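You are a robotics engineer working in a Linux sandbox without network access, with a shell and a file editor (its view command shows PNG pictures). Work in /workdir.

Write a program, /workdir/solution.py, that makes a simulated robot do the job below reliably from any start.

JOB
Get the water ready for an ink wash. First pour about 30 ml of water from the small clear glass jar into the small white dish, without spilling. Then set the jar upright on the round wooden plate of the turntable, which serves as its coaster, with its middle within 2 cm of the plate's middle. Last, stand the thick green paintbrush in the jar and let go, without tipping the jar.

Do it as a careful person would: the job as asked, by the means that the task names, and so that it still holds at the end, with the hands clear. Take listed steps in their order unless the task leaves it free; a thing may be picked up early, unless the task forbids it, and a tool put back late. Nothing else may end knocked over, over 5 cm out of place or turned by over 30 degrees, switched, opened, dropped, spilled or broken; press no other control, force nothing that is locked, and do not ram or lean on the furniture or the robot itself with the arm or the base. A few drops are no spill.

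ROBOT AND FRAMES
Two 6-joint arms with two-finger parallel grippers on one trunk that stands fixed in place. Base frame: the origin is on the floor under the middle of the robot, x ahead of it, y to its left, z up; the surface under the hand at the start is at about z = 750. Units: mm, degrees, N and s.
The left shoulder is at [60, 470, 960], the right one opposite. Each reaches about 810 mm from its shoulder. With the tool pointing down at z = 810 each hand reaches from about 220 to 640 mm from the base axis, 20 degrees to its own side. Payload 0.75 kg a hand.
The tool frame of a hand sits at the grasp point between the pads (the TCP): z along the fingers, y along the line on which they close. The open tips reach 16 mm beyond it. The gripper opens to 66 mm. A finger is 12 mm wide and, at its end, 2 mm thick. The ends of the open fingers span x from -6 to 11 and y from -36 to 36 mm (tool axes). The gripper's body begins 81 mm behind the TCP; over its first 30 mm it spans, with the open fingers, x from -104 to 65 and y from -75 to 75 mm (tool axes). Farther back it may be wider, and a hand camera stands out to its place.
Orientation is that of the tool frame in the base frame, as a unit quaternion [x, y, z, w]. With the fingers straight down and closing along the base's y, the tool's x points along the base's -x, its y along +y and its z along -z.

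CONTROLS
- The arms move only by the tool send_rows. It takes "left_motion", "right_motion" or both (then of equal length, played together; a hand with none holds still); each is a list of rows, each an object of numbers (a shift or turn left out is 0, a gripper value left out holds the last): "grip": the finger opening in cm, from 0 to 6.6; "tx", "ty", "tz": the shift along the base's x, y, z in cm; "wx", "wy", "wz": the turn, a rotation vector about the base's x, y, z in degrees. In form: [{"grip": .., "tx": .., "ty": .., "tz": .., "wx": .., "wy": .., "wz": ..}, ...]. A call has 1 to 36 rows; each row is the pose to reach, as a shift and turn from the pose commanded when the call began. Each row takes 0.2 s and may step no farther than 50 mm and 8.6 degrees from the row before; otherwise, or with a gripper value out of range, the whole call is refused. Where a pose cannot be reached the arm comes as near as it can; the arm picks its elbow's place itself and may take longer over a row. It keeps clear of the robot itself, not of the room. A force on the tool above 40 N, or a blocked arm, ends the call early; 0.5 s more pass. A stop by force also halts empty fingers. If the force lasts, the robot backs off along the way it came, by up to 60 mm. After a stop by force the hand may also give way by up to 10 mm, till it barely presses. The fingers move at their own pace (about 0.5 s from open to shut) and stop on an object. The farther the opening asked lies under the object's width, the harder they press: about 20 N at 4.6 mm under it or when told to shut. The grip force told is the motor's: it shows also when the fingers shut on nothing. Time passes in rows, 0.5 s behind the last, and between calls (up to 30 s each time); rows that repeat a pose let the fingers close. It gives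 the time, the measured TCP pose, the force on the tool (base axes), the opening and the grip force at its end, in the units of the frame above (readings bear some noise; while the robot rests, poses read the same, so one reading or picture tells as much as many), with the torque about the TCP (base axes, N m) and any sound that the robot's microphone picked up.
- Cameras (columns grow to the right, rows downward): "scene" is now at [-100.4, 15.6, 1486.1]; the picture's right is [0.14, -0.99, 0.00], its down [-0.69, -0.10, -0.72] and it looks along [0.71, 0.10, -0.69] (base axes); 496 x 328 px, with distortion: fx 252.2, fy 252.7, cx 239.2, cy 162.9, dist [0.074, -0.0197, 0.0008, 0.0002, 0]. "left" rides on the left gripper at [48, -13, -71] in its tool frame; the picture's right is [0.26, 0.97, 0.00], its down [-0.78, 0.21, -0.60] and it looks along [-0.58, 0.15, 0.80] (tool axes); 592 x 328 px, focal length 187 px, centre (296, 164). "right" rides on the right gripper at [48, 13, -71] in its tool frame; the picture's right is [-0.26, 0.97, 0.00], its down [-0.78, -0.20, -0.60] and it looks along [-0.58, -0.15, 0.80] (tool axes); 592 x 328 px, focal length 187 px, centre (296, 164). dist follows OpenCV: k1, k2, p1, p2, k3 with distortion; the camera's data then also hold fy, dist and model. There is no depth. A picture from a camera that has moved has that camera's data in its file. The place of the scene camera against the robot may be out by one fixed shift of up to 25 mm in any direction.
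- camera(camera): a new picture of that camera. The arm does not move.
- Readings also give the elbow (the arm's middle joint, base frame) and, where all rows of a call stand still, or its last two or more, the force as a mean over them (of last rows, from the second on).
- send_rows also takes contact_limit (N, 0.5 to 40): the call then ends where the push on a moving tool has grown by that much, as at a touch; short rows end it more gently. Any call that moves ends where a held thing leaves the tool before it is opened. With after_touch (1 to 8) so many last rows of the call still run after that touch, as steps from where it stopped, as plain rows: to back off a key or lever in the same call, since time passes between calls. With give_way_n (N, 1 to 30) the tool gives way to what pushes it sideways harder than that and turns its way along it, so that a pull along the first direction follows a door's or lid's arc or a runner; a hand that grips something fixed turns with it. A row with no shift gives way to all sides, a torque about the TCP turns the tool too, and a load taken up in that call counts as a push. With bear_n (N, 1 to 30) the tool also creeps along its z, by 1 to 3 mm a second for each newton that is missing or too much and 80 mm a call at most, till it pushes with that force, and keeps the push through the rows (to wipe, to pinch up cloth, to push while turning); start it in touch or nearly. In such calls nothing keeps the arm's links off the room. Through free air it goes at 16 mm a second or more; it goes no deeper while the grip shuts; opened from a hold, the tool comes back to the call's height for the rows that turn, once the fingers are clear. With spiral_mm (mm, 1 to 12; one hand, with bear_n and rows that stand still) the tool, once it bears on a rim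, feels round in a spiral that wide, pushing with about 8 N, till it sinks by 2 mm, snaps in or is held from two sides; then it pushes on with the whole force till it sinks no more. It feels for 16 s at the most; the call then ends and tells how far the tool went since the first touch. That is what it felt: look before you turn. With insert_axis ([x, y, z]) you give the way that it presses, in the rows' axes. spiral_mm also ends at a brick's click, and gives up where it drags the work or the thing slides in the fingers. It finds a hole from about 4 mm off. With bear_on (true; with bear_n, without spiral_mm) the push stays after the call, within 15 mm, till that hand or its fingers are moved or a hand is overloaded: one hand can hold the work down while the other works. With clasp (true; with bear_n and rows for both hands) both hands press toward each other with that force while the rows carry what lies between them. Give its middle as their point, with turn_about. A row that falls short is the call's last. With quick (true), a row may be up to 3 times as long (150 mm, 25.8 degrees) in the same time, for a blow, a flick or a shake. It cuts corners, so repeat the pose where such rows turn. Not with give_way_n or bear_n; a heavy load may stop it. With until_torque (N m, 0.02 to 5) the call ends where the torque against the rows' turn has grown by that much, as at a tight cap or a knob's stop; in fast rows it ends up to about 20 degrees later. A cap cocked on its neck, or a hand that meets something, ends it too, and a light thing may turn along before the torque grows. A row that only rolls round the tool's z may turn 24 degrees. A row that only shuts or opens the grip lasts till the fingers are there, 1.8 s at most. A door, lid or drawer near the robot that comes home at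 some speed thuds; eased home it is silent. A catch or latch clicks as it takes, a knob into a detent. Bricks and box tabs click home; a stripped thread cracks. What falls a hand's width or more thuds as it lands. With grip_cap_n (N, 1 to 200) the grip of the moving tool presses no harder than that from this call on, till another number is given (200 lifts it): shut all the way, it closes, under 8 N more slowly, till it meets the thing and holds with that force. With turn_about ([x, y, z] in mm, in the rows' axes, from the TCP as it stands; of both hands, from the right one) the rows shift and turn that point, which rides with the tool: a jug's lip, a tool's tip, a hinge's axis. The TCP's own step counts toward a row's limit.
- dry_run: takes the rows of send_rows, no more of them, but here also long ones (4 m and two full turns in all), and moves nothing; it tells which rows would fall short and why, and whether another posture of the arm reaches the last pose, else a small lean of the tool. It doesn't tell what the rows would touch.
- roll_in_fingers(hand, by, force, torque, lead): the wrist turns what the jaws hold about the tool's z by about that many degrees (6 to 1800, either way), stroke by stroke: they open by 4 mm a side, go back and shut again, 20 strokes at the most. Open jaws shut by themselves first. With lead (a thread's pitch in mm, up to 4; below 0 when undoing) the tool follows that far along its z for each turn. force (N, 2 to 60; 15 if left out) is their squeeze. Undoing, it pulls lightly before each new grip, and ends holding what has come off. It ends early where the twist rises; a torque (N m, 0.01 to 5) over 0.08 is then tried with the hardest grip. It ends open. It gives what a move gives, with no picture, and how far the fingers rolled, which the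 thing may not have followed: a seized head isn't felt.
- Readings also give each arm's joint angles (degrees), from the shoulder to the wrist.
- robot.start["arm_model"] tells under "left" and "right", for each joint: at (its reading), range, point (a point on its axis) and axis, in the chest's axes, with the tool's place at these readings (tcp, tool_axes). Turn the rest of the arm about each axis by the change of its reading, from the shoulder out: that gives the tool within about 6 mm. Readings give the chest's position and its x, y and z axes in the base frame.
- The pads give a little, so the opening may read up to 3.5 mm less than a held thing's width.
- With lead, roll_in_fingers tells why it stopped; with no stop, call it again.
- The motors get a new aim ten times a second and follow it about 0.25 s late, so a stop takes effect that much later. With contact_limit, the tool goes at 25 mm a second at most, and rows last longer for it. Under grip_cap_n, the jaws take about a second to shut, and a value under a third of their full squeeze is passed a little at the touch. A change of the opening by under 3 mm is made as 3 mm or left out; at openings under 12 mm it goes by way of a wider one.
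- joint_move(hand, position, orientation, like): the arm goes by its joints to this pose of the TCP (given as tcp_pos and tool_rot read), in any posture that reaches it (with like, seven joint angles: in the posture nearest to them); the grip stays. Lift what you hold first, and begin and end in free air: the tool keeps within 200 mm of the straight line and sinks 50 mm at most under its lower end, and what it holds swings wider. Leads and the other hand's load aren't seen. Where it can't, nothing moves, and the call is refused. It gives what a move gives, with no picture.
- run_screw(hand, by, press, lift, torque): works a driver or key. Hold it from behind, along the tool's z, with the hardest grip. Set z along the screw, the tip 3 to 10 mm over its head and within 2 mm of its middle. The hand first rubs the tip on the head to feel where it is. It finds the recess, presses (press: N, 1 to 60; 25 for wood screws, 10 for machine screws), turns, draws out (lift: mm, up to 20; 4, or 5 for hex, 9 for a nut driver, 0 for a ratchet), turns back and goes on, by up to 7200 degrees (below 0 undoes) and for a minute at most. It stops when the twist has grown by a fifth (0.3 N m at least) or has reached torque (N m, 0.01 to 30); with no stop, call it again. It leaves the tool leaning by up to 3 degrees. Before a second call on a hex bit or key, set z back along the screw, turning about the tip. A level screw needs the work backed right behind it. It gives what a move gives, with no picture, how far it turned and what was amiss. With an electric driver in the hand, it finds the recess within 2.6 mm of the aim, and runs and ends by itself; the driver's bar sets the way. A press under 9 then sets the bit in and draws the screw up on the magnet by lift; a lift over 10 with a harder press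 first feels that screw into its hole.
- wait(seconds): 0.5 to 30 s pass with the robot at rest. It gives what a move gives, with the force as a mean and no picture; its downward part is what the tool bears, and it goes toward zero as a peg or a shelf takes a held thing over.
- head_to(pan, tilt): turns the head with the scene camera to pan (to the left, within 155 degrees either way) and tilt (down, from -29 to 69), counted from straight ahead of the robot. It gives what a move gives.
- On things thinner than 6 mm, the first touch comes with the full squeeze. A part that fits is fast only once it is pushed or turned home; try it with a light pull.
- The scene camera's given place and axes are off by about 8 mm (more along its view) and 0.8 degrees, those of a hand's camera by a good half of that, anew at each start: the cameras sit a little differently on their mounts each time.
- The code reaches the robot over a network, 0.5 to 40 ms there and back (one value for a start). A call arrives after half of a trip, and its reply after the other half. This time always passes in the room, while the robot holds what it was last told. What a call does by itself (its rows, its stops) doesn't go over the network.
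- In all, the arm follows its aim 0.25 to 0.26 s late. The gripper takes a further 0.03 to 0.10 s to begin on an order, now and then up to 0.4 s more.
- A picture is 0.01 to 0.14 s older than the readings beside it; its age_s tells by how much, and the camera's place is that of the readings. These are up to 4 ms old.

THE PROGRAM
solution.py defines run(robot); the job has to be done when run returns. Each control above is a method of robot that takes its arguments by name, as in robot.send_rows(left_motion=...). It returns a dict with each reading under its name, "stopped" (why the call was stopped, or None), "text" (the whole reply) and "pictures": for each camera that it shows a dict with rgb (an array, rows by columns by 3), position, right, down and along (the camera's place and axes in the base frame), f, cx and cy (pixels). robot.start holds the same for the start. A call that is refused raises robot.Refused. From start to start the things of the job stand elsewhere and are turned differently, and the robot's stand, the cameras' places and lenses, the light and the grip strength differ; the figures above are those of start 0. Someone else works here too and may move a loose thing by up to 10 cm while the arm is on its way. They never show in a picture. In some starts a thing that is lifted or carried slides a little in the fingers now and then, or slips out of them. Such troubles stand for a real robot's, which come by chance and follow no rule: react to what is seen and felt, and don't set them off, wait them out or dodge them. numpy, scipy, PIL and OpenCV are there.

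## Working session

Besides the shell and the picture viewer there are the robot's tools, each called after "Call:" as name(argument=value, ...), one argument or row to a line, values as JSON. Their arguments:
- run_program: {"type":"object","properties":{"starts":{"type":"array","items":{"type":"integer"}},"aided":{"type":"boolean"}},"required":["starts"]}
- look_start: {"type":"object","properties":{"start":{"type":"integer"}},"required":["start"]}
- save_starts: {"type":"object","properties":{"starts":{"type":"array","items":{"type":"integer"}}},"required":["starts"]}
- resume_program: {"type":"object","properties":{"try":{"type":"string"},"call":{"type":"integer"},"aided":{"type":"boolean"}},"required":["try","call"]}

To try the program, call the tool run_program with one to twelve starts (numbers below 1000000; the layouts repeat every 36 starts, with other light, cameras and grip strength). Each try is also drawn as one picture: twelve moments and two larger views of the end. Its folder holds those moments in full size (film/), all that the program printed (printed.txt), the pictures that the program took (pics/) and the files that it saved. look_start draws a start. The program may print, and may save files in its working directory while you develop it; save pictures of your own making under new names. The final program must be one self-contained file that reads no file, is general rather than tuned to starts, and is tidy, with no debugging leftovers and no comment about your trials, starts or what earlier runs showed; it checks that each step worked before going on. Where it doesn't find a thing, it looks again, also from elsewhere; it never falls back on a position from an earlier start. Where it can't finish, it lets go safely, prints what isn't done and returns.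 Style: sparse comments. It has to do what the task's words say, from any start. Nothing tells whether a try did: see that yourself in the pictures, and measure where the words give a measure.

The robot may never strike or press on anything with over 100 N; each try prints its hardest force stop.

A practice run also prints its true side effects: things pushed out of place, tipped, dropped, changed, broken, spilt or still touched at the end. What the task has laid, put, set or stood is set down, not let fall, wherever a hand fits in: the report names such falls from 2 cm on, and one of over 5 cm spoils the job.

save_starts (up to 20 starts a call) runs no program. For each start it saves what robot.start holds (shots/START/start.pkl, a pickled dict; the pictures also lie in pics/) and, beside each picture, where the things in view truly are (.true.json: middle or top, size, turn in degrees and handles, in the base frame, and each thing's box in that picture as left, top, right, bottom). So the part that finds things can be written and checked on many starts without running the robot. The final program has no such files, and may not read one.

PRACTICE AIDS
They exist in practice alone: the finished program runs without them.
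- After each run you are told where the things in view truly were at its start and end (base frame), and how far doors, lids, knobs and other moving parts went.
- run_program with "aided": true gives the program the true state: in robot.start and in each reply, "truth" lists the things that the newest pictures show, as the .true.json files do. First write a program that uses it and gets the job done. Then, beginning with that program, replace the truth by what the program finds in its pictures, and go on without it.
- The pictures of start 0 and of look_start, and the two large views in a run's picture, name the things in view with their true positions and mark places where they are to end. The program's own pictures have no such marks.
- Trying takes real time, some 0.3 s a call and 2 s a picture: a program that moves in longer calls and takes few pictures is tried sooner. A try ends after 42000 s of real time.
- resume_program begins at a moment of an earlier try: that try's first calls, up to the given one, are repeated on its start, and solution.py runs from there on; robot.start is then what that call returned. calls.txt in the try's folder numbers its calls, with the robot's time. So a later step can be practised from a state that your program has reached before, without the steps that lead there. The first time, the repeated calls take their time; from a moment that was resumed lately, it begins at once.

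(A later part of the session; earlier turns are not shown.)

```bash
cd /workdir && ls && wc -l p/*.py && cat p/e_job.py
```

```text
__pycache__
crop.py
dev.py
ed.py
ex1.py
ex2.py
ex3.py
ex4.py
ex5.py
ex6.py
final.py
final_030.py
final_036.py
lay.py
lib.py
lip.py
mk.sh
mkp.py
mkx.sh
model0.py
mont.py
p
p_017
p_020
p_025
p_029
p_031
p_035
p_037exp
pics
pk.py
raw.py
rp.py
runs
says.py
see.py
sh.py
shots
show.py
solution.py
start0
summ.py
t1.py
t10.py
t11.py
t12.py
t13.py
t14.py
t15.py
t16.py
t17.py
t18.py
t19.py
t2.py
t20.py
t21.py
t22.py
t23.py
t24.py
t25.py
t26.py
t27.py
t28.py
t29.py
t3.py
t30.py
t31.py
t32.py
t33.py
t34.py
t35.py
t36.py
t37.py
t38.py
t39.py
t4.py
t40.py
t41.py
t42.py
t43.py
t44.py
t45.py
t46.py
t47.py
t48.py
t49.py
t5.py
t50.py
t51.py
t52.py
t53.py
t54.py
t55.py
t56.py
t57.py
t58.py
t59.py
t6.py
t60.py
t61.py
t62.py
t63.py
t64.py
t65.py
t66.py
t67.py
t68.py
t69.py
t7.py
t70.py
t71.py
t8.py
t9.py
v
vA.py
vAB.py
vB.py
vC.py
vD.py
vS.py
vS70.py
vS85.py
var.py
vis.py
wet.py
  199 p/a_arm.py
  101 p/b_view.py
  149 p/c_ring.py
   64 p/d_brush.py
  663 p/e_job.py
  226 p/old_d_jar.py
   22 p/x_data1.py
    8 p/x_data2.py
    7 p/x_pass.py
    8 p/x_pour.py
    6 p/x_resume.py
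   15 p/x_run.py
   48 p/z_spy.py
 1516 total


PLATE_TOP = TABLE + PLATE.height
# Points on the jar's outside, from the middle of its rim, with z along its axis.
JAR_SKIN = np.concatenate([circles(-depth * UP, UP, 31 if depth < 12 else 35, 24) for depth in np.linspace(0, 87, 30)])
MOUTH, ML_PER_MM = 28.3, 3.57
WANTED, ENOUGH = 30, 25
# A short, brisk dip keeps the water from running down the glass. It has to pass the level that is to remain.
DIP, OVERSHOOT = (0.3, 0.45, 0.6, 0.72, 0.83, 0.92, 1, 1, 0.4), 4.9
AHEAD, GAP = -15, 2
# The jar travels so low that, should it slip, it comes to stand while its rim is still between the fingers.
LOW, OVER = 11, 16
PINCH_LEAN, PINCH_FLARE, PINCH_DEPTH = 25, 15, 18
BRUSH_GRIP, BRUSH_SLANT = 125, 9
POURING, PLACING, STANDING = "pouring the water", "setting the jar on the plate", "standing the brush in the jar"


class Lost(Exception):
    """A thing is no longer where it was seen or held."""


def lattice(*ranges):
    """All sums of multiples of these vectors, each given with its greatest multiple."""
    counts = np.meshgrid(*(np.arange(-most, most + 1) for _, most in ranges))
    return sum(count.reshape(-1, 1) * step for count, (step, _) in zip(counts, ranges))


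def square(step, most):
    return lattice(*((step * axis, most) for axis in np.eye(3)[:2]))


def cube(step, most):
    return lattice(*((step * axis, most) for axis in np.eye(3)))


def apart(a, b):
    return norm(flat(a - b))


def solve(matrix, values):
    return np.linalg.lstsq(matrix, values, rcond=None)[0]


def brim_tilt(depth):
    """The tilt at which water that stands `depth` below the jar's rim comes to its lip."""
    return np.degrees(np.arctan2(depth, MOUTH))


# How the jar sits in a hand: the middle of its rim and its axis in tool axes, the fingers' opening, how well it showed.
Hold = namedtuple("Hold", "arm rim axis width seen")


class Job:
    def __init__(self, robot):
        readings = dict(robot.start)
        self.robot = robot
        self.left, self.right = Arm(robot, "left", readings), Arm(robot, "right", readings)
        self.done = set()
        self.places = {}
        self.hold = None
        self.brush_rest = None
        self.brush_lifted = False
        self.first_depth = None
        self.tip_axis = None
        self.dips = 0

    # Looking

    def park(self, arm):
        p, spot = arm.pose()[0], vec(300, 400 * arm.side, 1060)
        if p[2] < 960:
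            arm.move(vec(*p[:2], 970))
        arm.move(spot, leaning(arm.outward(spot), 15), 66)

    def ground(self, point):
        return PLATE_TOP if PLATE in self.places and apart(point, self.places[PLATE]) < PLATE.radius else TABLE

    def see(self, view, kind, near=None, within=None, least=0.62):
        """The best sight of the thing, or None. A fainter one will do where the thing is expected."""
        def merit(sight):
            return sight.seen + 0.12 * (near is not None and apart(sight.centre, near) < 30)

        sights = kind.find(view, near, within)
        if kind is JAR:
            # The edges of the dish can pass for the jar's rim.
            dish = self.see(view, DISH, least=0.88)
            sights = [s for s in sights + kind.find(view, near, within, PLATE_TOP)
                      if not dish or norm(np.cross(unit(s.centre - view.eye), dish.centre - view.eye)) > 32]
        sight = max((s for s in sights if merit(s) > least), key=merit, default=None)
        say('see', kind.name, view.arm.name, sight and (sight.centre, swing(UP, sight.normal)[:2], round(sight.seen, 2))) #dbg
        return sight

    def note(self, arm, kind, sight):
        self.places[kind] = arm.level(sight, (self.ground(sight.centre) if kind is JAR else TABLE) + kind.height)
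        return self.places[kind]

    def search(self, arm, kind, distance=200):
        """Look where the thing was, then all over the work area, and confirm it from close by."""
        sweep = [vec(x, y * arm.side, 800) for x, y in
                 ((430, 230), (530, 90), (370, 60), (470, -80), (570, 280), (330, 330), (640, 120), (470, 420))]
        last = [self.places[kind]] if kind in self.places else []
        for (far, yaw), spot in product(((300, 0), (240, -30)), last + sweep):
            arm.move(*arm.viewpoint(spot, far, yaw=yaw * arm.side), 66)
            view = View(arm)
            for other in (JAR, DISH, PLATE):
                glimpse = other is not kind and other not in self.places and self.see(view, other)
                if glimpse:
                    self.places[other] = glimpse.centre
            sight = self.see(view, kind, self.places.get(kind))
            if sight:
                arm.move(*arm.viewpoint(sight.centre, distance))
                view = View(arm)
                sight = self.see(view, kind, sight.centre, 130, 0.7)
            if sight:
                self.note(arm, kind, sight)
                return view, sight
        raise Failed(f"the {kind.name} is not to be seen")

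    # Moving with care

    def go(self, arm, p, R, **options):
        """Move with a load. A stop is tried once more, unless the fingers are empty."""
        for _ in range(2):
            if arm.settle(p, R, **options) and arm.width() > 1.5:
                return
            if arm.width() < 1.5:
                break
        raise Lost

    def touch_down(self, arm, p, R, give):
        """Lower the tool to p and on, till the soft arm stays `give` mm behind its command."""
        self.go(arm, p + 11 * UP, R, within=2.5, step=6, spin=2)
        behind = 0
        while behind < give:
            aim = arm.pose()[0] - 4 * UP
            if aim[2] < p[2] - 25:
                raise Lost
            if not arm.move(aim, step=2):
                break
            behind = max(0, behind + arm.pose()[0][2] - aim[2] - 0.5)
        say('down', arm.pose()[0] - p, behind) #dbg

    def release(self, arm, opening=28):
        self.hold = self.brush_rest = None
        arm.move(grip=opening, hold=2)
        p, R = arm.pose()
        arm.move(p - 70 * R[:, 2], step=10)

    # The jar

    def pinch_pose(self, arm, rim):
        """The jar is wider than the hand, so its wall is pinched, along the slope from neck to shoulder."""
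        out = arm.outward(rim)
        wall, flare = rim - JAR.radius * arm.side * np.cross(UP, out), turn(-arm.side * PINCH_FLARE * out)
        # More lean gives the reach for a far plate.
        least = PINCH_LEAN + max(0, apart(self.places[PLATE], arm.shoulder) - 720) / 3.4
        for lean in np.arange(min(least, 40), 56, 3):
            R = flare @ leaning(out, lean)
            tips = wall + PINCH_DEPTH * flare @ (out * sin(lean) / cos(lean) / 2 - UP)
            p = tips - R @ vec(3.5, 0, 16)
            if arm.reaches(p, R) and arm.reaches(p - 100 * R[:, 2], R):
                return p, R
        raise Failed("the jar is out of reach")

    def approach_jar(self, arm):
        """Bring the fingers to just above the jar. Gives the water's depths below the rim, as gauged on the way."""
        rim, depths = self.places[JAR], []
        for back in (100, 70, 45):
            for _ in range(4):
                p, R = self.pinch_pose(arm, rim)
                arm.move(p - back * R[:, 2], R, 28, step=20)
                view = View(arm)
                sight = self.see(view, JAR, rim, 120)
                if not sight:
                    break
                water = JAR.gauge(view, sight)
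                say('water', water.depth, water.wet, swing(sight.normal, water.normal)) #dbg
                if water.wet > 0.5:
                    sight = water
                    depths.append(water.depth)
                before, rim = rim, self.note(arm, JAR, sight)
                if norm(rim - before) < back / 4:
                    break
            else:
                raise Lost
            if not sight and back < 100:
                raise Lost
        return depths

    def take_jar(self, arm):
        rim = self.places[JAR]
        for most in (16, 13, 8):
            p, R = self.pinch_pose(arm, rim)
            arm.move(p, R, step=8)
            sight = JAR.follow(View(arm), rim, UP, cube(1.1, 6), tilt=4)
            rim = sight.centre
            miss = self.pinch_pose(arm, rim)[0] - arm.pose()[0]
            say('in', sight.seen, miss, swing(UP, sight.normal), arm.lift[2], arm.offsets) #dbg
            if sight.seen < 0.45 or norm(miss) > most:
                raise Lost
            if abs(miss @ R[:, 1]) < 4 and norm(flat(miss)) < 5 and -2 < miss[2] < 4.5:
                break
        p, R = arm.pose()
        self.hold = Hold(arm, (rim - p) @ R, UP @ R, 0, 1)
        arm.move(grip=0, hold=4)
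        self.watch_jar()
        lifted = arm.pose()[0] + (LOW + 1) * UP
        self.go(arm, lifted, None, within=4, step=5)
        if self.ground(rim) == TABLE and apart(rim, self.roomy(rim)) > 4:
            self.go(arm, lifted + self.roomy(rim) - rim, None, within=4, step=8)
        self.watch_jar()
        self.check_grip(-1)

    def rim(self):
        p, R = self.hold.arm.pose()
        return p + R @ self.hold.rim

    def tilt(self):
        return norm(swing(UP, self.hold.arm.pose()[1] @ self.hold.axis))

    def watch_jar(self):
        """Measure anew how the jar sits in the fingers."""
        arm = self.hold.arm
        if arm.width() < 1.5:
            raise Lost
        view, (p, R) = View(arm), arm.pose()
        rim, axis, inward = self.rim(), R @ self.hold.axis, R[:, 1]
        out = np.cross(inward, axis)
        sight = JAR.fit(view, rim, axis, axis, pinched=True)
        if sight.seen < 0.85 * self.hold.seen or abs(arm.width() - self.hold.width) > 0.25:
            turns = lattice((4 * inward, 4), (3.5 * out, 4)) + 7 * arm.side * arm.outward(rim)
            shifts = lattice((1.7 * axis, 8), (2.2 * out, 3), (1.5 * inward, 1)) - 8 * axis
            slid = JAR.follow(view, rim, axis, shifts, p, turns, tilt=8, pinched=True)
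            sight = slid if slid.seen > sight.seen + 0.05 else sight
        seen = sight.seen
        water = sight #dbg
        if sight.normal[2] > cos(36):
            water = JAR.gauge(view, sight, np.arange(33, 52, 0.5), lattice((2 * inward, 3), (2 * out, 3)), True)
            sight = water if water.wet > 0.45 else sight
        elif (sight.centre - rim) @ R[:, 2] < 3:
            # Without the water's edge the rim tells the axis poorly, so that is kept unless the jar has slid.
            sight = JAR.fit(view, sight.centre, axis, axis, tilt=0.02, pinched=True)
        say('held', seen, (sight.centre - p) @ R, 'axis', sight.normal @ R * 57.3, 'tilt', norm(swing(UP, sight.normal)), 'w', arm.width(), 'wet', water.wet, water.depth, 'true', [SPY.truth.get('water jar', {}).get(k) for k in ('centre', 'tilt')]) #dbg
        self.hold = self.hold._replace(width=arm.width())
        if seen < 0.2:
            raise Lost
        self.hold = Hold(arm, (sight.centre - p) @ R, sight.normal @ R, arm.width(), seen)
        return view

    def check_grip(self, most):
        """The jar has to be taken anew once its rim has slid to `most` mm beyond the TCP."""
        if abs(self.hold.arm.width() - self.hold.width) > 0.15:
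            self.watch_jar()
        if self.hold.rim[2] > most:
            say('slid too far') #dbg
            raise Lost

    def jar_pose(self, point, out, tilt=0.0, lip=False):
        """Tool pose that has the middle of the rim, or the lip, at this point; and the jar's skin then."""
        arm, rim, axis = self.hold[:3]
        jar = turn(-arm.side * tilt * out) @ axes(UP, out)
        R = jar @ axes(axis, np.cross(vec(0, 1, 0), axis)).T
        centre = point - lip * JAR.radius * arm.side * jar[:, 1]
        return centre - R @ rim, R, centre + JAR_SKIN @ jar.T

    def upright_pose(self, spot, height):
        return self.jar_pose(vec(*spot[:2], height), self.hold.arm.outward(spot))[:2]

    def rise_needed(self, skin, margin):
        """How far the jar has to go up to clear table, dish and plate."""
        ground = np.full(len(skin), TABLE)
        for kind in (DISH, PLATE):
            over = np.linalg.norm((skin - self.places[kind])[:, :2], axis=1) < kind.radius + margin
            ground[over] = np.maximum(ground[over], TABLE + kind.height + 1)
        return np.max(ground - skin[:, 2])

    def roomy(self, spot):
        """The nearest spot on the table at which the jar has room beside dish and plate."""
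        for kind in (DISH, PLATE):
            away = flat(spot - self.places[kind])
            spot = spot + unit(away) * max(0, kind.radius + 54 - norm(away))
        return spot

    def carry(self, goal, most):
        """Take the jar upright to above the goal, round what is in the way and no higher than need be."""
        arm, start = self.hold.arm, self.rim()
        spots = np.linspace(start, goal, int(apart(start, goal) / 70) + 2)[1:-1]
        if self.ground(start) == self.ground(goal) == PLATE_TOP:
            spots = []
        for spot in [*map(self.roomy, spots), goal]:
            rim = self.rim()
            if apart(rim, spot) < 8:
                continue
            if apart(rim, start) > 8:
                self.watch_jar()
                self.check_grip(most)
            floor = min(self.ground(rim), self.ground(spot)) + JAR.height
            height = max(self.rise_needed(flat(place) + JAR_SKIN, 8) for place in np.linspace(rim, spot, 20))
            height += OVER if height > floor + 2 else LOW
            if height > rim[2] + 8:
                self.go(arm, *self.upright_pose(rim, height), within=6, step=15, spin=3)
            self.go(arm, *self.upright_pose(spot, height), within=6, step=14, spin=3)
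            say('leg', spot, height - floor, self.rim() - flat(spot) - height * UP) #dbg

    def set_down(self, goal):
        arm = self.hold.arm
        self.touch_down(arm, *self.upright_pose(goal, self.ground(goal) + JAR.height), 4.5)
        self.places[JAR] = self.rim()
< truncated lines 449-494 >
...t, int(abs(last - first) / 2.5) + 2)
        aheads = np.interp(tilts, (0, 28, 48), (-75, -31, AHEAD))
        return [self.pour_pose(tilt, ahead, LOW - tilt / 15, 6) for tilt, ahead in zip(tilts, aheads)]

    def watch_dish(self, reach, least):
        """Measure jar and dish in one picture. At least so much of the dish has to show near its place."""
        arm, dish = self.left, self.places[DISH]
        sight = DISH.follow(self.watch_jar(), dish, UP, cube(2, reach // 2), tilt=0.02)
        say('dish', sight.seen, sight.centre - dish) #dbg
        if sight.seen > 0.4 and np.abs(sight.centre - dish).max() < reach:
            self.places[DISH] = arm.level_height(sight.centre, TABLE + DISH.height)
        SPY.truth and say('  tilt', self.tilt(), SPY.truth['water jar']['tilt'], 'jar-dish error', self.rim() - 43 * arm.pose()[1] @ self.hold.axis - self.places[DISH] + 12.5 * UP - (vec(*SPY.truth['water jar']['centre']) - SPY.truth['mixing dish']['centre'])) #dbg
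        self.check_grip(1)
        if sight.seen < least:
            raise Lost

    def dip(self, depth, amount):
        """Pour this amount from the jar, whose water stands `depth` below its rim."""
        arm, dish = self.left, self.places[DISH]
        brim, peak = brim_tilt(depth), brim_tilt(depth + amount / ML_PER_MM) + OVERSHOOT
        self.choose_tip_axis()
        self.carry(dish - 105 * np.cross(UP, self.tip_axis), 1)
        self.watch_dish(24, 0.4)
        try:
            arm.follow(self.tilting(0, 28))
            self.watch_dish(10, 0.2)
            arm.follow(self.tilting(28, brim - 10))
            self.watch_dish(6, 0)
            self.go(arm, *self.pour_pose(brim - 6, AHEAD, GAP), step=4, spin=1.5)
            self.check_grip(1)
            say('ready', self.tilt(), SPY.truth.get('water jar', {}).get('tilt'), 'brim', brim, 'peak', peak, 'depth', depth, 'amount', amount) #dbg
            self.dips += 1
            tilts = [brim - 2] + [brim + part * (peak - brim) for part in DIP] + [brim - 4]
            if arm.follow([self.pour_pose(tilt, AHEAD, GAP) for tilt in tilts] + self.tilting(brim - 10, 35)):
                self.watch_jar()
        finally:
            if arm.width() > 1.5:
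                arm.follow(self.tilting(min(self.tilt(), brim - 10), 0))

    def gauge_dish(self):
        """How much water the dish holds, or None if no water's edge shows in it."""
        for distance in (200, 170, 230):
            water = DISH.gauge(*self.search(self.left, DISH, distance))
            if not self.dips:
                return 0
            say('GAUGE', water.wet, water.depth, DISH.volume(water.depth)) #dbg
            if water.wet > 0.75 and 4 < water.depth < 21:
                return DISH.volume(water.depth)
        return None

    def pour(self):
        arm = self.left
        self.park(self.right)
        if PLATE not in self.places or not self.dips:
            self.search(arm, PLATE, 300)
        while True:
            poured = self.gauge_dish()
            if poured is not None and poured >= ENOUGH:
                break
            if self.dips > 3:
                raise Failed("too little water has gone into the dish")
            self.search(arm, JAR)
            depths = self.approach_jar(arm)
            if not depths:
                raise Lost
            depth = np.median(depths)
            if not self.dips:
                self.first_depth = depth
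            if poured is None:
                poured = (depth - self.first_depth) * ML_PER_MM
                if poured >= ENOUGH:
                    break
            self.take_jar(arm)
            self.dip(depth, WANTED - poured)
            self.put_on_plate()
        print(f"The dish holds about {poured:.0f} ml.")

    # The jar on the plate

    def jar_offset(self):
        """How far the jar stands from the plate's middle, as one picture shows them both."""
        arm = self.right
        for distance in (300, 340, 320):
            arm.move(*arm.viewpoint(self.places[PLATE] + 30 * UP, distance), 66)
            view = View(arm)
            plate, jar = self.see(view, PLATE, self.places[PLATE], 120), self.see(view, JAR, self.places[PLATE], 120)
            if plate and jar:
                offset = flat(turn(swing(plate.normal, UP)) @ (jar.centre - plate.centre))
                self.note(arm, PLATE, plate)
                say('offset', offset, SPY.truth and vec(*SPY.truth['water jar']['centre']) - SPY.truth['turntable plate']['centre']) #dbg
                return offset
        raise Lost

    def place_jar(self):
        """The right hand centres the jar where the left one has fallen short."""
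        for _ in range(5):
            arm = self.right
            self.park(self.left)
            self.search(arm, JAR)
            if self.ground(self.places[JAR]) == TABLE:
                arm, other = sorted((self.left, self.right), key=lambda arm: apart(self.places[JAR], arm.shoulder))
                self.park(other)
                self.search(arm, PLATE, 300)
                self.search(arm, JAR)
            elif norm(self.jar_offset()) < 11:
                return
            self.approach_jar(arm)
            self.take_jar(arm)
            self.put_on_plate()
        raise Failed("the jar is off the plate's middle")

    # The brush

    def see_brush(self, near, within):
        brush = lying_brush(View(self.right), flat(near) + (self.ground(near) + 7) * UP, within)
        say('brush', brush and (brush.tip + 95 * brush.along, brush.along * 57.3), SPY.truth.get('ink brush', {}).get('centre')) #dbg
        return brush

    def search_brush(self):
        arm, plate = self.right, self.places[PLATE]
        for x, y in ((0, -150), (-100, -150), (80, -180), (0, -270), (-110, -270), (-150, 0), (-60, 160), (110, -20)):
            spot = vec(plate[0] + x, plate[1] + y, TABLE)
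            arm.move(*arm.viewpoint(spot, 330), 66)
            brush = self.see_brush(spot, 280)
            if brush:
                return brush
        raise Failed("the brush is not to be seen")

    def approach_brush(self):
        arm, brush = self.right, self.search_brush()
        for height in (140, 85):
            for _ in range(3):
                before = brush.tip + BRUSH_GRIP * brush.along
                arm.move(before + height * UP - (30 + 0.3 * height) * brush.along, axes(-UP, -brush.along), 44)
                seen = self.see_brush(before, 200)
                brush = seen or brush
                if norm(brush.tip + BRUSH_GRIP * brush.along - before) < 20:
                    break
        return brush

    def pinch_brush(self, brush, place):
        """Shut the fingers on the lying brush, `place` mm from its tip."""
        arm, grip, across = self.right, brush.tip + place * brush.along, np.cross(UP, brush.along)
        # The hand leans away from the plate, with the fingertips down at the table.
        R = axes(sin(6) * across * np.sign(across @ (self.places[PLATE] - grip)) - cos(6) * UP, -brush.along)
        p = flat(grip) + (self.ground(grip) + 1.5) * UP - R @ vec(3.5, 0, 16.5)
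        arm.move(vec(*p[:2], arm.pose()[0][2]), R, 27)
        for _ in range(3):
            arm.settle(p - 24 * R[:, 2], R, step=15)
            seen = brush_near(View(arm), brush, across)
            if not seen:
                raise Lost
            miss = (seen.tip + seen.along * ((grip - seen.tip) @ seen.along) - grip) @ across
            say('aside', miss, seen.along * 57.3, arm.pose()[0] + 24 * R[:, 2] - p) #dbg
            if abs(miss) > 15:
                raise Lost
            grip, p = grip + miss * across, p + miss * across
            if abs(miss) < 3:
                break
        self.touch_down(arm, p, R, 3)
        self.brush_rest = p, R
        if not arm.move(grip=0, hold=4):
            arm.move(grip=0, hold=4)

    def take_brush(self):
        def room(place):
            return apart(brush.tip + place * brush.along, plate) - PLATE.radius

        arm, plate, brush = self.right, self.places[PLATE], self.approach_brush()
        if -15 < room(BRUSH_GRIP) < 28:
            # With no room for a finger beside the plate, the brush is first drawn away by one end.
            self.pinch_brush(brush, max((42, 172), key=room))
            p, R = self.brush_rest
            self.brush_rest = p + 45 * unit(flat(brush.tip + BRUSH_GRIP * brush.along - plate)), R
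            self.lay_brush_back()
            self.release(arm)
            brush = self.approach_brush()
        self.pinch_brush(brush, BRUSH_GRIP)
        self.go(arm, arm.pose()[0] + 30 * UP, None, within=8, step=8)
        say('width', arm.width()) #dbg
        if not 4 < arm.width() < 14:
            raise Lost

    def brush_pose(self, tip, out):
        """Tool pose that holds the brush nearly upright, its top leaning toward `out`, with its tip there."""
        R = axes(out * cos(BRUSH_SLANT) - UP * sin(BRUSH_SLANT), -UP)
        return tip - R @ vec(3.5 + BRUSH_GRIP, 0, 10), R

    def lay_brush_back(self):
        arm, (p, R) = self.right, self.brush_rest
        if arm.pose()[0][2] > p[2] + 60:
            self.go(arm, vec(*arm.pose()[0][:2], self.places[JAR][2] + BRUSH_GRIP + 45), None, within=10, step=16)
            self.go(arm, vec(*p[:2], arm.pose()[0][2]), None, within=10, step=16)
            self.go(arm, p + 130 * UP, R, within=10, step=16, spin=5)
        self.touch_down(arm, p, R, 3)

    def watch_mouth(self):
        """The left hand's pictures of the jar's mouth from several sides, each with the middle of the mouth."""
        eye, jar = self.left, self.places[JAR]
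        for yaw, distance, lean in ((15, 240, 40), (-30, 240, 40), (-5, 215, 35), (-40, 220, 40), (25, 220, 35)):
            eye.move(*eye.viewpoint(jar + 30 * UP, distance, lean, yaw), 66)
            view = View(eye)
            sight = self.see(view, JAR, jar, 120)
            if sight and apart(sight.centre, jar) < 50 and abs(sight.centre[2] - PLATE_TOP - JAR.height) < 16:
                yield view, sight.centre

    def hanging_brush(self, along):
        """The held brush, with its tip counted from the middle of the mouth, from two lines of sight."""
        normals, offsets, heights = [], [], []
        for view, mouth in self.watch_mouth():
            brush = brush_near(view, Brush(mouth + 25 * along, along), unit(np.cross(along, mouth - view.eye)))
            if not brush:
                continue
            ferrule = brush.tip + FERRULE_END * brush.along
            sight_line = unit(ferrule - view.eye)
            normals.append(unit(np.cross(sight_line, brush.along)))
            heights.append(np.cross(sight_line, normals[-1]))
            offsets.append((normals[-1] @ (ferrule - mouth), heights[-1] @ (ferrule - mouth)))
            say('  line', brush.tip - mouth, swing(along, brush.along)) #dbg
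            if norm(np.cross(normals[0], normals[-1])) > sin(20):
                ferrule = solve(np.r_[normals, 0.3 * np.array(heights)], np.ravel(offsets * vec(1, 0.3), "F"))
                along = unit(solve(np.r_[normals, 0.1 * np.eye(3)], np.r_[np.zeros(len(normals)), along]))
                return Brush(ferrule - FERRULE_END * along, along)
        self.done.discard(PLACING)
        raise Lost

    def brush_in_jar(self):
        stands = any(brush_stands(view, mouth) for view, mouth in self.watch_mouth())
        say('end', stands, [SPY.truth.get('ink brush', {}).get(k) for k in ('centre', 'tilt', 'foot_top_z')]) #dbg
        self.park(self.left)
        return stands

    def place_brush(self):
        if self.brush_lifted and self.brush_in_jar():
            return
        arm, jar = self.right, self.places[JAR]
        # Turned aside from the forearm's line, where the wrist would lock.
        out = turn(35 * UP) @ arm.outward(jar)
        along = UP * cos(BRUSH_SLANT) + out * sin(BRUSH_SLANT)
        self.take_brush()
        self.brush_lifted = True
        p, R = arm.pose()
        if R[:, 0] @ out > 0:
            # Taken the other way round, it is first turned back above the jar's height.
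            self.go(arm, vec(*p[:2], jar[2] + 40), None, within=10, step=16)
            self.go(arm, arm.pose()[0], leaning(arm.outward(p), 0), within=10)
        self.go(arm, *self.brush_pose(vec(*arm.pose()[0][:2], jar[2] + 35), out), within=10, step=16, spin=5)
        self.go(arm, *self.brush_pose(jar + 35 * along, out), within=4, step=16, spin=4)
        for _ in range(4):
            brush = self.hanging_brush(along)
            miss = 15 * brush.along - brush.tip
            say('hang', brush.tip, brush.along * 57.3, 'miss', miss, [SPY.truth.get('ink brush', {}).get(k) for k in ('centre', 'tilt', 'foot_top_z')], SPY.truth.get('water jar', {}).get('centre'), jar) #dbg
            if brush.along[2] < cos(25):
                raise Lost
            above = arm.pose()[0] + miss
            self.go(arm, above, None, within=3, step=8)
            if norm(miss) < 14:
                break
        else:
            raise Lost
        self.go(arm, above - (15 + JAR.height - 5) * brush.along, None, within=8, step=8)
        View(self.left); say('low', [SPY.truth.get('ink brush', {}).get(k) for k in ('centre', 'tilt', 'foot_top_z')]) #dbg
        self.release(arm, 40)
        self.park(arm)
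        if not self.brush_in_jar():
            raise Lost

    # When something has slipped or was moved

    def free_hands(self):
        """Set down what is still held, and take both hands up."""
        if self.hold:
            if self.hold.arm.width() > 1.5:
                self.put_aside()
            else:
                self.places[JAR] = self.rim()
                self.release(self.hold.arm)
        if self.brush_rest:
            self.park(self.left)
            if self.right.width() > 1.5:
                self.lay_brush_back()
            self.release(self.right)
        for arm in (self.left, self.right):
            p = arm.pose()[0]
            if p[2] < 930:
                arm.move(vec(*p[:2], 940), step=15)

    def attempt(self, work, tries):
        for _ in range(tries):
            try:
                self.free_hands()
                return work()
            except (Lost, self.robot.Refused):
                say('RECOVER', _tb.format_exc().split('\n')[-4:-2], [f.name for f in _tb.extract_tb(__import__('sys').exc_info()[2])]); print('recover', SPY.n, [f.name for f in _tb.extract_tb(__import__('sys').exc_info()[2])][2:]) #dbg
                continue
        raise Failed("things kept slipping or moving")

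    def work(self):
        for name, step in ((POURING, self.pour), (PLACING, self.place_jar), (STANDING, self.place_brush)):
            if name not in self.done:
                step()
                self.done.add(name)
        if norm(self.jar_offset()) > 20:
            self.done.discard(PLACING)
            raise Failed("the jar has been pushed off the plate's middle")
        self.park(self.right)

    def withdraw(self):
        self.park(self.right)
        self.park(self.left)
```

```bash
cd /workdir && cat p/a_arm.py p/x_run.py && cat mk.sh final.py
```

```text
"""Pour water from the jar into the dish, set the jar on the turntable, stand the brush in it.

Lengths are in mm, angles in degrees, volumes in ml.
"""
from collections import namedtuple
from itertools import product

import cv2
import numpy as np
from scipy.optimize import least_squares
from scipy.spatial.transform import Rotation

UP = np.array([0.0, 0.0, 1.0])
TABLE = 750.0


class Failed(Exception):
    pass


def vec(*values):
    return np.array(values, float)


def norm(v):
    return float(np.linalg.norm(v))


def unit(v):
    return np.asarray(v, float) / norm(v)


def flat(v):
    return vec(v[0], v[1], 0)


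def sin(angle):
    return np.sin(np.radians(angle))


def cos(angle):
    return np.cos(np.radians(angle))


def turn(rotvec):
    return Rotation.from_rotvec(np.radians(rotvec)).as_matrix()


def rotvec(matrix):
    return np.degrees(Rotation.from_matrix(matrix).as_rotvec())


def swing(a, b):
    """Rotation vector of the shortest turn from direction a to direction b."""
    axis = np.cross(a, b)
    return axis / (norm(axis) + 1e-12) * np.degrees(np.arctan2(norm(axis), a @ b))


def axes(z, x):
    z = unit(z)
    x = unit(x - z * (x @ z))
    return np.stack([x, np.cross(z, x), z], 1)


def leaning(out, lean):
    """Tool axes for fingers that point down and, by `lean`, toward `out`."""
    return axes(out * sin(lean) - UP * cos(lean), -out)


class Arm:
    JOINTS = [0, 1, 3, 4, 5, 6]
    # How far friction holds each joint behind its command.
    LAG = vec(0.15, 1.25, 0.6, 0.25, 0.25, 0.25)

    def __init__(self, robot, name, readings):
        self.robot, self.name, self.readings = robot, name, readings
        self.side = 1 if name == "left" else -1
        model, chest = robot.start["arm_model"][name], vec(*robot.start["chest position"])
        self.zero, self.limits, points, spins = (
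            np.array(model[key], float)[self.JOINTS] for key in ("at", "range", "point", "axis"))
        self.points = points + chest
        self.spins = spins / np.linalg.norm(spins, axis=1)[:, None]
        self.tool = model["tcp"] + chest, turn(rotvec(np.transpose(model["tool_axes"])))
        self.shoulder = chest + vec(60, 470 * self.side, 0)
        self.heading = np.zeros(6)
        self.mounts = []
        # What the camera has shown of the readings' errors: in each joint, and in height besides.
        self.offsets, self.doubt, self.lift = np.zeros(6), np.diag(vec(0, 1, 1, 3, 2, 2) ** 2), np.zeros(3)

    def read(self, key):
        return np.array(self.readings[f"{self.name}_{key}"], float)

    def joints(self):
        return self.read("joint angles")[self.JOINTS] + self.offsets

    def pose(self):
        (p0, R0, _, _), (p, R, _, _) = self.forward(self.joints() - self.offsets), self.forward(self.joints())
        tool = Rotation.from_quat(self.read("tool_rot")).as_matrix()
        return self.read("tcp_pos") + p - p0 + self.lift, R @ R0.T @ tool

    def level(self, sight, top):
        """Learn from this sight of a level circle at height `top`. Gives its centre."""
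        before, (_, _, points, spins) = self.pose(), self.forward(self.joints())
        effect = np.c_[spins[:, :2], np.radians(np.cross(spins, sight.centre - points)[:, 2])].T
        miss = np.r_[swing(sight.normal, UP)[:2], top - (sight.centre - self.lift)[2]]
        gain = self.doubt @ effect.T @ np.linalg.inv(effect @ self.doubt @ effect.T + np.diag(vec(0.7, 0.7, 4) ** 2))
        self.offsets = self.offsets + gain @ miss
        self.doubt = self.doubt - gain @ effect @ self.doubt + np.diag(vec(0, 0.05, 0.05, 0.1, 0.1, 0.1) ** 2)
        p, R = self.pose()
        return self.level_height(p + R @ before[1].T @ (sight.centre - before[0]), top)

    def level_height(self, centre, top):
        self.lift = self.lift + UP * (top - centre[2])
        return vec(*centre[:2], top)

    def width(self):
        return float(self.read("gripper_width"))

    def forward(self, joints):
        R, t, points, spins = np.eye(3), np.zeros(3), [], []
        for point, spin, step in zip(self.points, self.spins, turn(self.spins * (joints - self.zero)[:, None])):
            points.append(R @ point + t)
            spins.append(R @ spin)
            R, t = R @ step, t + R @ (point - step @ point)
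        return R @ self.tool[0] + t, R @ self.tool[1], np.array(points), np.array(spins)

    def inverse(self, p, R, joints=None):
        joints, p = self.joints() if joints is None else joints, p - self.lift
        for _ in range(80):
            at, S, points, spins = self.forward(joints)
            miss = np.r_[p - at, 200 * np.radians(rotvec(R @ S.T))]
            if norm(miss) < 0.05:
                break
            J = np.r_[np.cross(spins, at - points).T, 200 * spins.T]
            step = np.degrees(J.T @ np.linalg.solve(J @ J.T + 25 * np.eye(6), miss))
            joints = np.clip(joints + step * min(1, 15 / np.abs(step).max()), *self.limits.T)
        return joints

    def reaches(self, p, R, stretch=568):
        return norm(p - 200 * R[:, 2] - self.shoulder) < stretch

    def follow(self, poses, grip=None):
        """Play the poses, one a row, with each joint led by its lag. True if nothing stopped it."""
        joints = rest = self.inverse(*self.pose())
        p0, R0 = self.forward(joints - self.offsets + self.heading * self.LAG)[:2]
        rows = [np.zeros(6)]
        for p, R in poses:
            joints = self.inverse(p, R, joints)
            moves = np.abs(joints - rest) > 0.08
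            self.heading = np.where(moves, np.sign(joints - rest), self.heading)
            rest = np.where(moves, joints, rest)
            p, R = self.forward(joints - self.offsets + self.heading * self.LAG)[:2]
            row = np.r_[p - p0, rotvec(R @ R0.T)]
            size = max(norm(row[:3] - rows[-1][:3]) / 48, norm(rotvec(turn(row[3:]) @ turn(-rows[-1][3:]))) / 8.3)
            rows += list(np.linspace(rows[-1], row, int(size) + 2)[1:])
        motion = [dict(zip(("tx", "ty", "tz", "wx", "wy", "wz"), map(float, row / vec(10, 10, 10, 1, 1, 1))))
                  for row in rows[1:]]
        if grip is not None:
            motion[0]["grip"] = grip / 10
        reply = self.robot.send_rows(**{f"{self.name}_motion": motion})
        self.readings.update(reply)
        if reply["stopped"]:
            self.heading = np.zeros(6)
        return not reply["stopped"]

    def move(self, p=None, R=None, grip=None, step=35, spin=6, hold=0):
        """Go along a straight line, by `step` mm and `spin` degrees a row, and stay for `hold` rows."""
        p0, R0 = self.pose()
        p, R = p0 if p is None else p, R0 if R is None else R
        twist = rotvec(R @ R0.T)
        count = int(max(norm(p - p0) / step, norm(twist) / spin)) + 1
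        parts = np.r_[np.arange(1, count + 1) / count, np.ones(hold)]
        poses = [(p0 + part * (p - p0), turn(part * twist) @ R0) for part in parts]
        return all(self.follow(poses[i:i + 24], grip) for i in range(0, len(poses), 24))

    def settle(self, p, R, within=2.0, **options):
        """Move, and make up for what the soft joints have missed."""
        for _ in range(3):
            if not self.move(p, R, **options):
                return False
            if norm(self.pose()[0] - p) < within:
                break
        return True

    def outward(self, point):
        return unit(flat(point - self.shoulder))

    def viewpoint(self, point, distance, lean=15, yaw=0):
        """A pose that shows the point in the part of the picture which the fingers leave free."""
        for lean in range(lean, 76, 5):
            R = turn(yaw * UP) @ leaning(self.outward(point), lean)
            p = point - R @ (vec(48, -13 * self.side, -71) + distance * unit([-0.22, 0.05 * self.side, 1]))
            if self.reaches(p, R):
                break
        return p, R

    def picture(self):
        return self.robot.camera(camera=self.name)["pictures"][self.name]["rgb"]



def run(robot):
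    job = Job(robot)
    try:
        job.attempt(job.work, 24)
    except Failed as trouble:
        print(f"Stopped: {trouble}.")
        try:
            job.attempt(job.withdraw, 3)
        except Failed:
            print("A hand could not set its load down.")
    for name in (POURING, PLACING, STANDING):
        if name not in job.done:
            print(f"Not done: {name}.")
#!/bin/sh
cd /workdir; cat p/a_arm.py p/b_view.py p/c_ring.py p/d_brush.py p/e_job.py p/${1:-x_run}.py p/z_spy.py > solution.py; python3 -m py_compile solution.py
import re,ast,builtins
parts=[''.join(l for l in open(f'p/{n}.py') if not l.rstrip().endswith('#dbg')).strip('\n') for n in 'a_arm b_view c_ring d_brush e_job x_run'.split()]
s='\n\n\n'.join(parts)+'\n'
s=re.sub(r'\n{4,}','\n\n\n',s)
open('solution.py','w').write(s)
t=ast.parse(s)
defs={n.name for n in ast.walk(t) if isinstance(n,(ast.FunctionDef,ast.ClassDef))}|{n.id for n in ast.walk(t) if isinstance(n,ast.Name) and isinstance(n.ctx,ast.Store)}|{a.arg for a in ast.walk(t) if isinstance(a,ast.arg)}|{(a.asname or a.name) for n in ast.walk(t) if isinstance(n,(ast.Import,ast.ImportFrom)) for a in n.names}|{n.name for n in ast.walk(t) if isinstance(n,ast.ExceptHandler)}
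used={n.id for n in ast.walk(t) if isinstance(n,ast.Name) and isinstance(n.ctx,ast.Load)}
attrs={n.attr for n in ast.walk(t) if isinstance(n,ast.Attribute) and isinstance(n.ctx,ast.Load)}
print('undefined',used-defs-set(dir(builtins)))
print('unused',defs-used-attrs)
print('unused attrs',{n.attr for n in ast.walk(t) if isinstance(n,ast.Attribute) and isinstance(n.ctx,ast.Store)}-attrs)
print(s.count('\n'),'lines')
for i,l in enumerate(s.split('\n'),1):
    if len(l)>120: print(i,len(l),l)
```

```bash
cd /workdir && sed -n 290,352p p/e_job.py
```

```text
        for spot in [*map(self.roomy, spots), goal]:
            rim = self.rim()
            if apart(rim, spot) < 8:
                continue
            if apart(rim, start) > 8:
                self.watch_jar()
                self.check_grip(most)
            floor = min(self.ground(rim), self.ground(spot)) + JAR.height
            height = max(self.rise_needed(flat(place) + JAR_SKIN, 8) for place in np.linspace(rim, spot, 20))
            height += OVER if height > floor + 2 else LOW
            if height > rim[2] + 8:
                self.go(arm, *self.upright_pose(rim, height), within=6, step=15, spin=3)
            self.go(arm, *self.upright_pose(spot, height), within=6, step=14, spin=3)
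            say('leg', spot, height - floor, self.rim() - flat(spot) - height * UP) #dbg

    def set_down(self, goal):
        arm = self.hold.arm
        self.touch_down(arm, *self.upright_pose(goal, self.ground(goal) + JAR.height), 4.5)
        self.places[JAR] = self.rim()
        say('put', [SPY.truth.get('water jar', {}).get(k) for k in ('centre', 'tilt')]) #dbg
        self.release(arm)

    def put_aside(self):
        """Set the jar down about where it is, but not on the plate's edge."""
        goal = self.rim()
        if self.ground(goal) == TABLE:
            goal = self.roomy(goal)
        elif apart(goal, self.places[PLATE]) > 72:
            goal = self.landing()
        self.carry(goal, np.inf)
        self.set_down(goal)

    def landing(self):
        """The spot on the plate that is as near its middle as the hand reaches."""
        arm, plate = self.hold.arm, self.places[PLATE]
        spots = [plate - short * arm.outward(plate) for short in range(0, 69, 2)]
        top = PLATE_TOP + JAR.height + OVER
        return next((spot for spot in spots if arm.reaches(*self.upright_pose(spot, top), 590)), spots[-1])

    def put_on_plate(self):
        self.carry(self.landing(), 6)
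        plate = PLATE.follow(self.watch_jar(), self.places[PLATE], UP, square(2, 12), tilt=0.02)
        say('plate', plate.seen, plate.centre - self.places[PLATE], SPY.truth and self.rim() - plate.centre - vec(*SPY.truth['water jar']['centre']) + SPY.truth['turntable plate']['centre'], 'short', apart(self.landing(), self.places[PLATE])) #dbg
        if plate.seen > 0.3 and abs(plate.centre[2] - PLATE_TOP) < 10:
            self.places[PLATE] = vec(*plate.centre[:2], PLATE_TOP)
        self.set_down(self.landing())

    # Pouring

    def choose_tip_axis(self):
        """The jar tips about the arm's line to the dish, turned till the jar's bottom misses the plate."""
        dish = self.places[DISH]
        for yaw in range(0, 25, 2):
            self.tip_axis = turn(-yaw * UP) @ self.left.outward(dish)
            if apart(dish - 100 * np.cross(UP, self.tip_axis), self.places[PLATE]) > PLATE.radius + 50:
                break
        say('yaw', yaw) #dbg

    def pour_pose(self, tilt, ahead, gap, margin=1):
        """The jar's lip is `ahead` of the dish's middle, and the jar `gap` above what it would touch."""
        p, R, skin = self.jar_pose(self.places[DISH] + ahead * np.cross(UP, self.tip_axis), self.tip_axis, tilt, True)
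        return p + UP * (self.rise_needed(skin, margin) + gap), R
```

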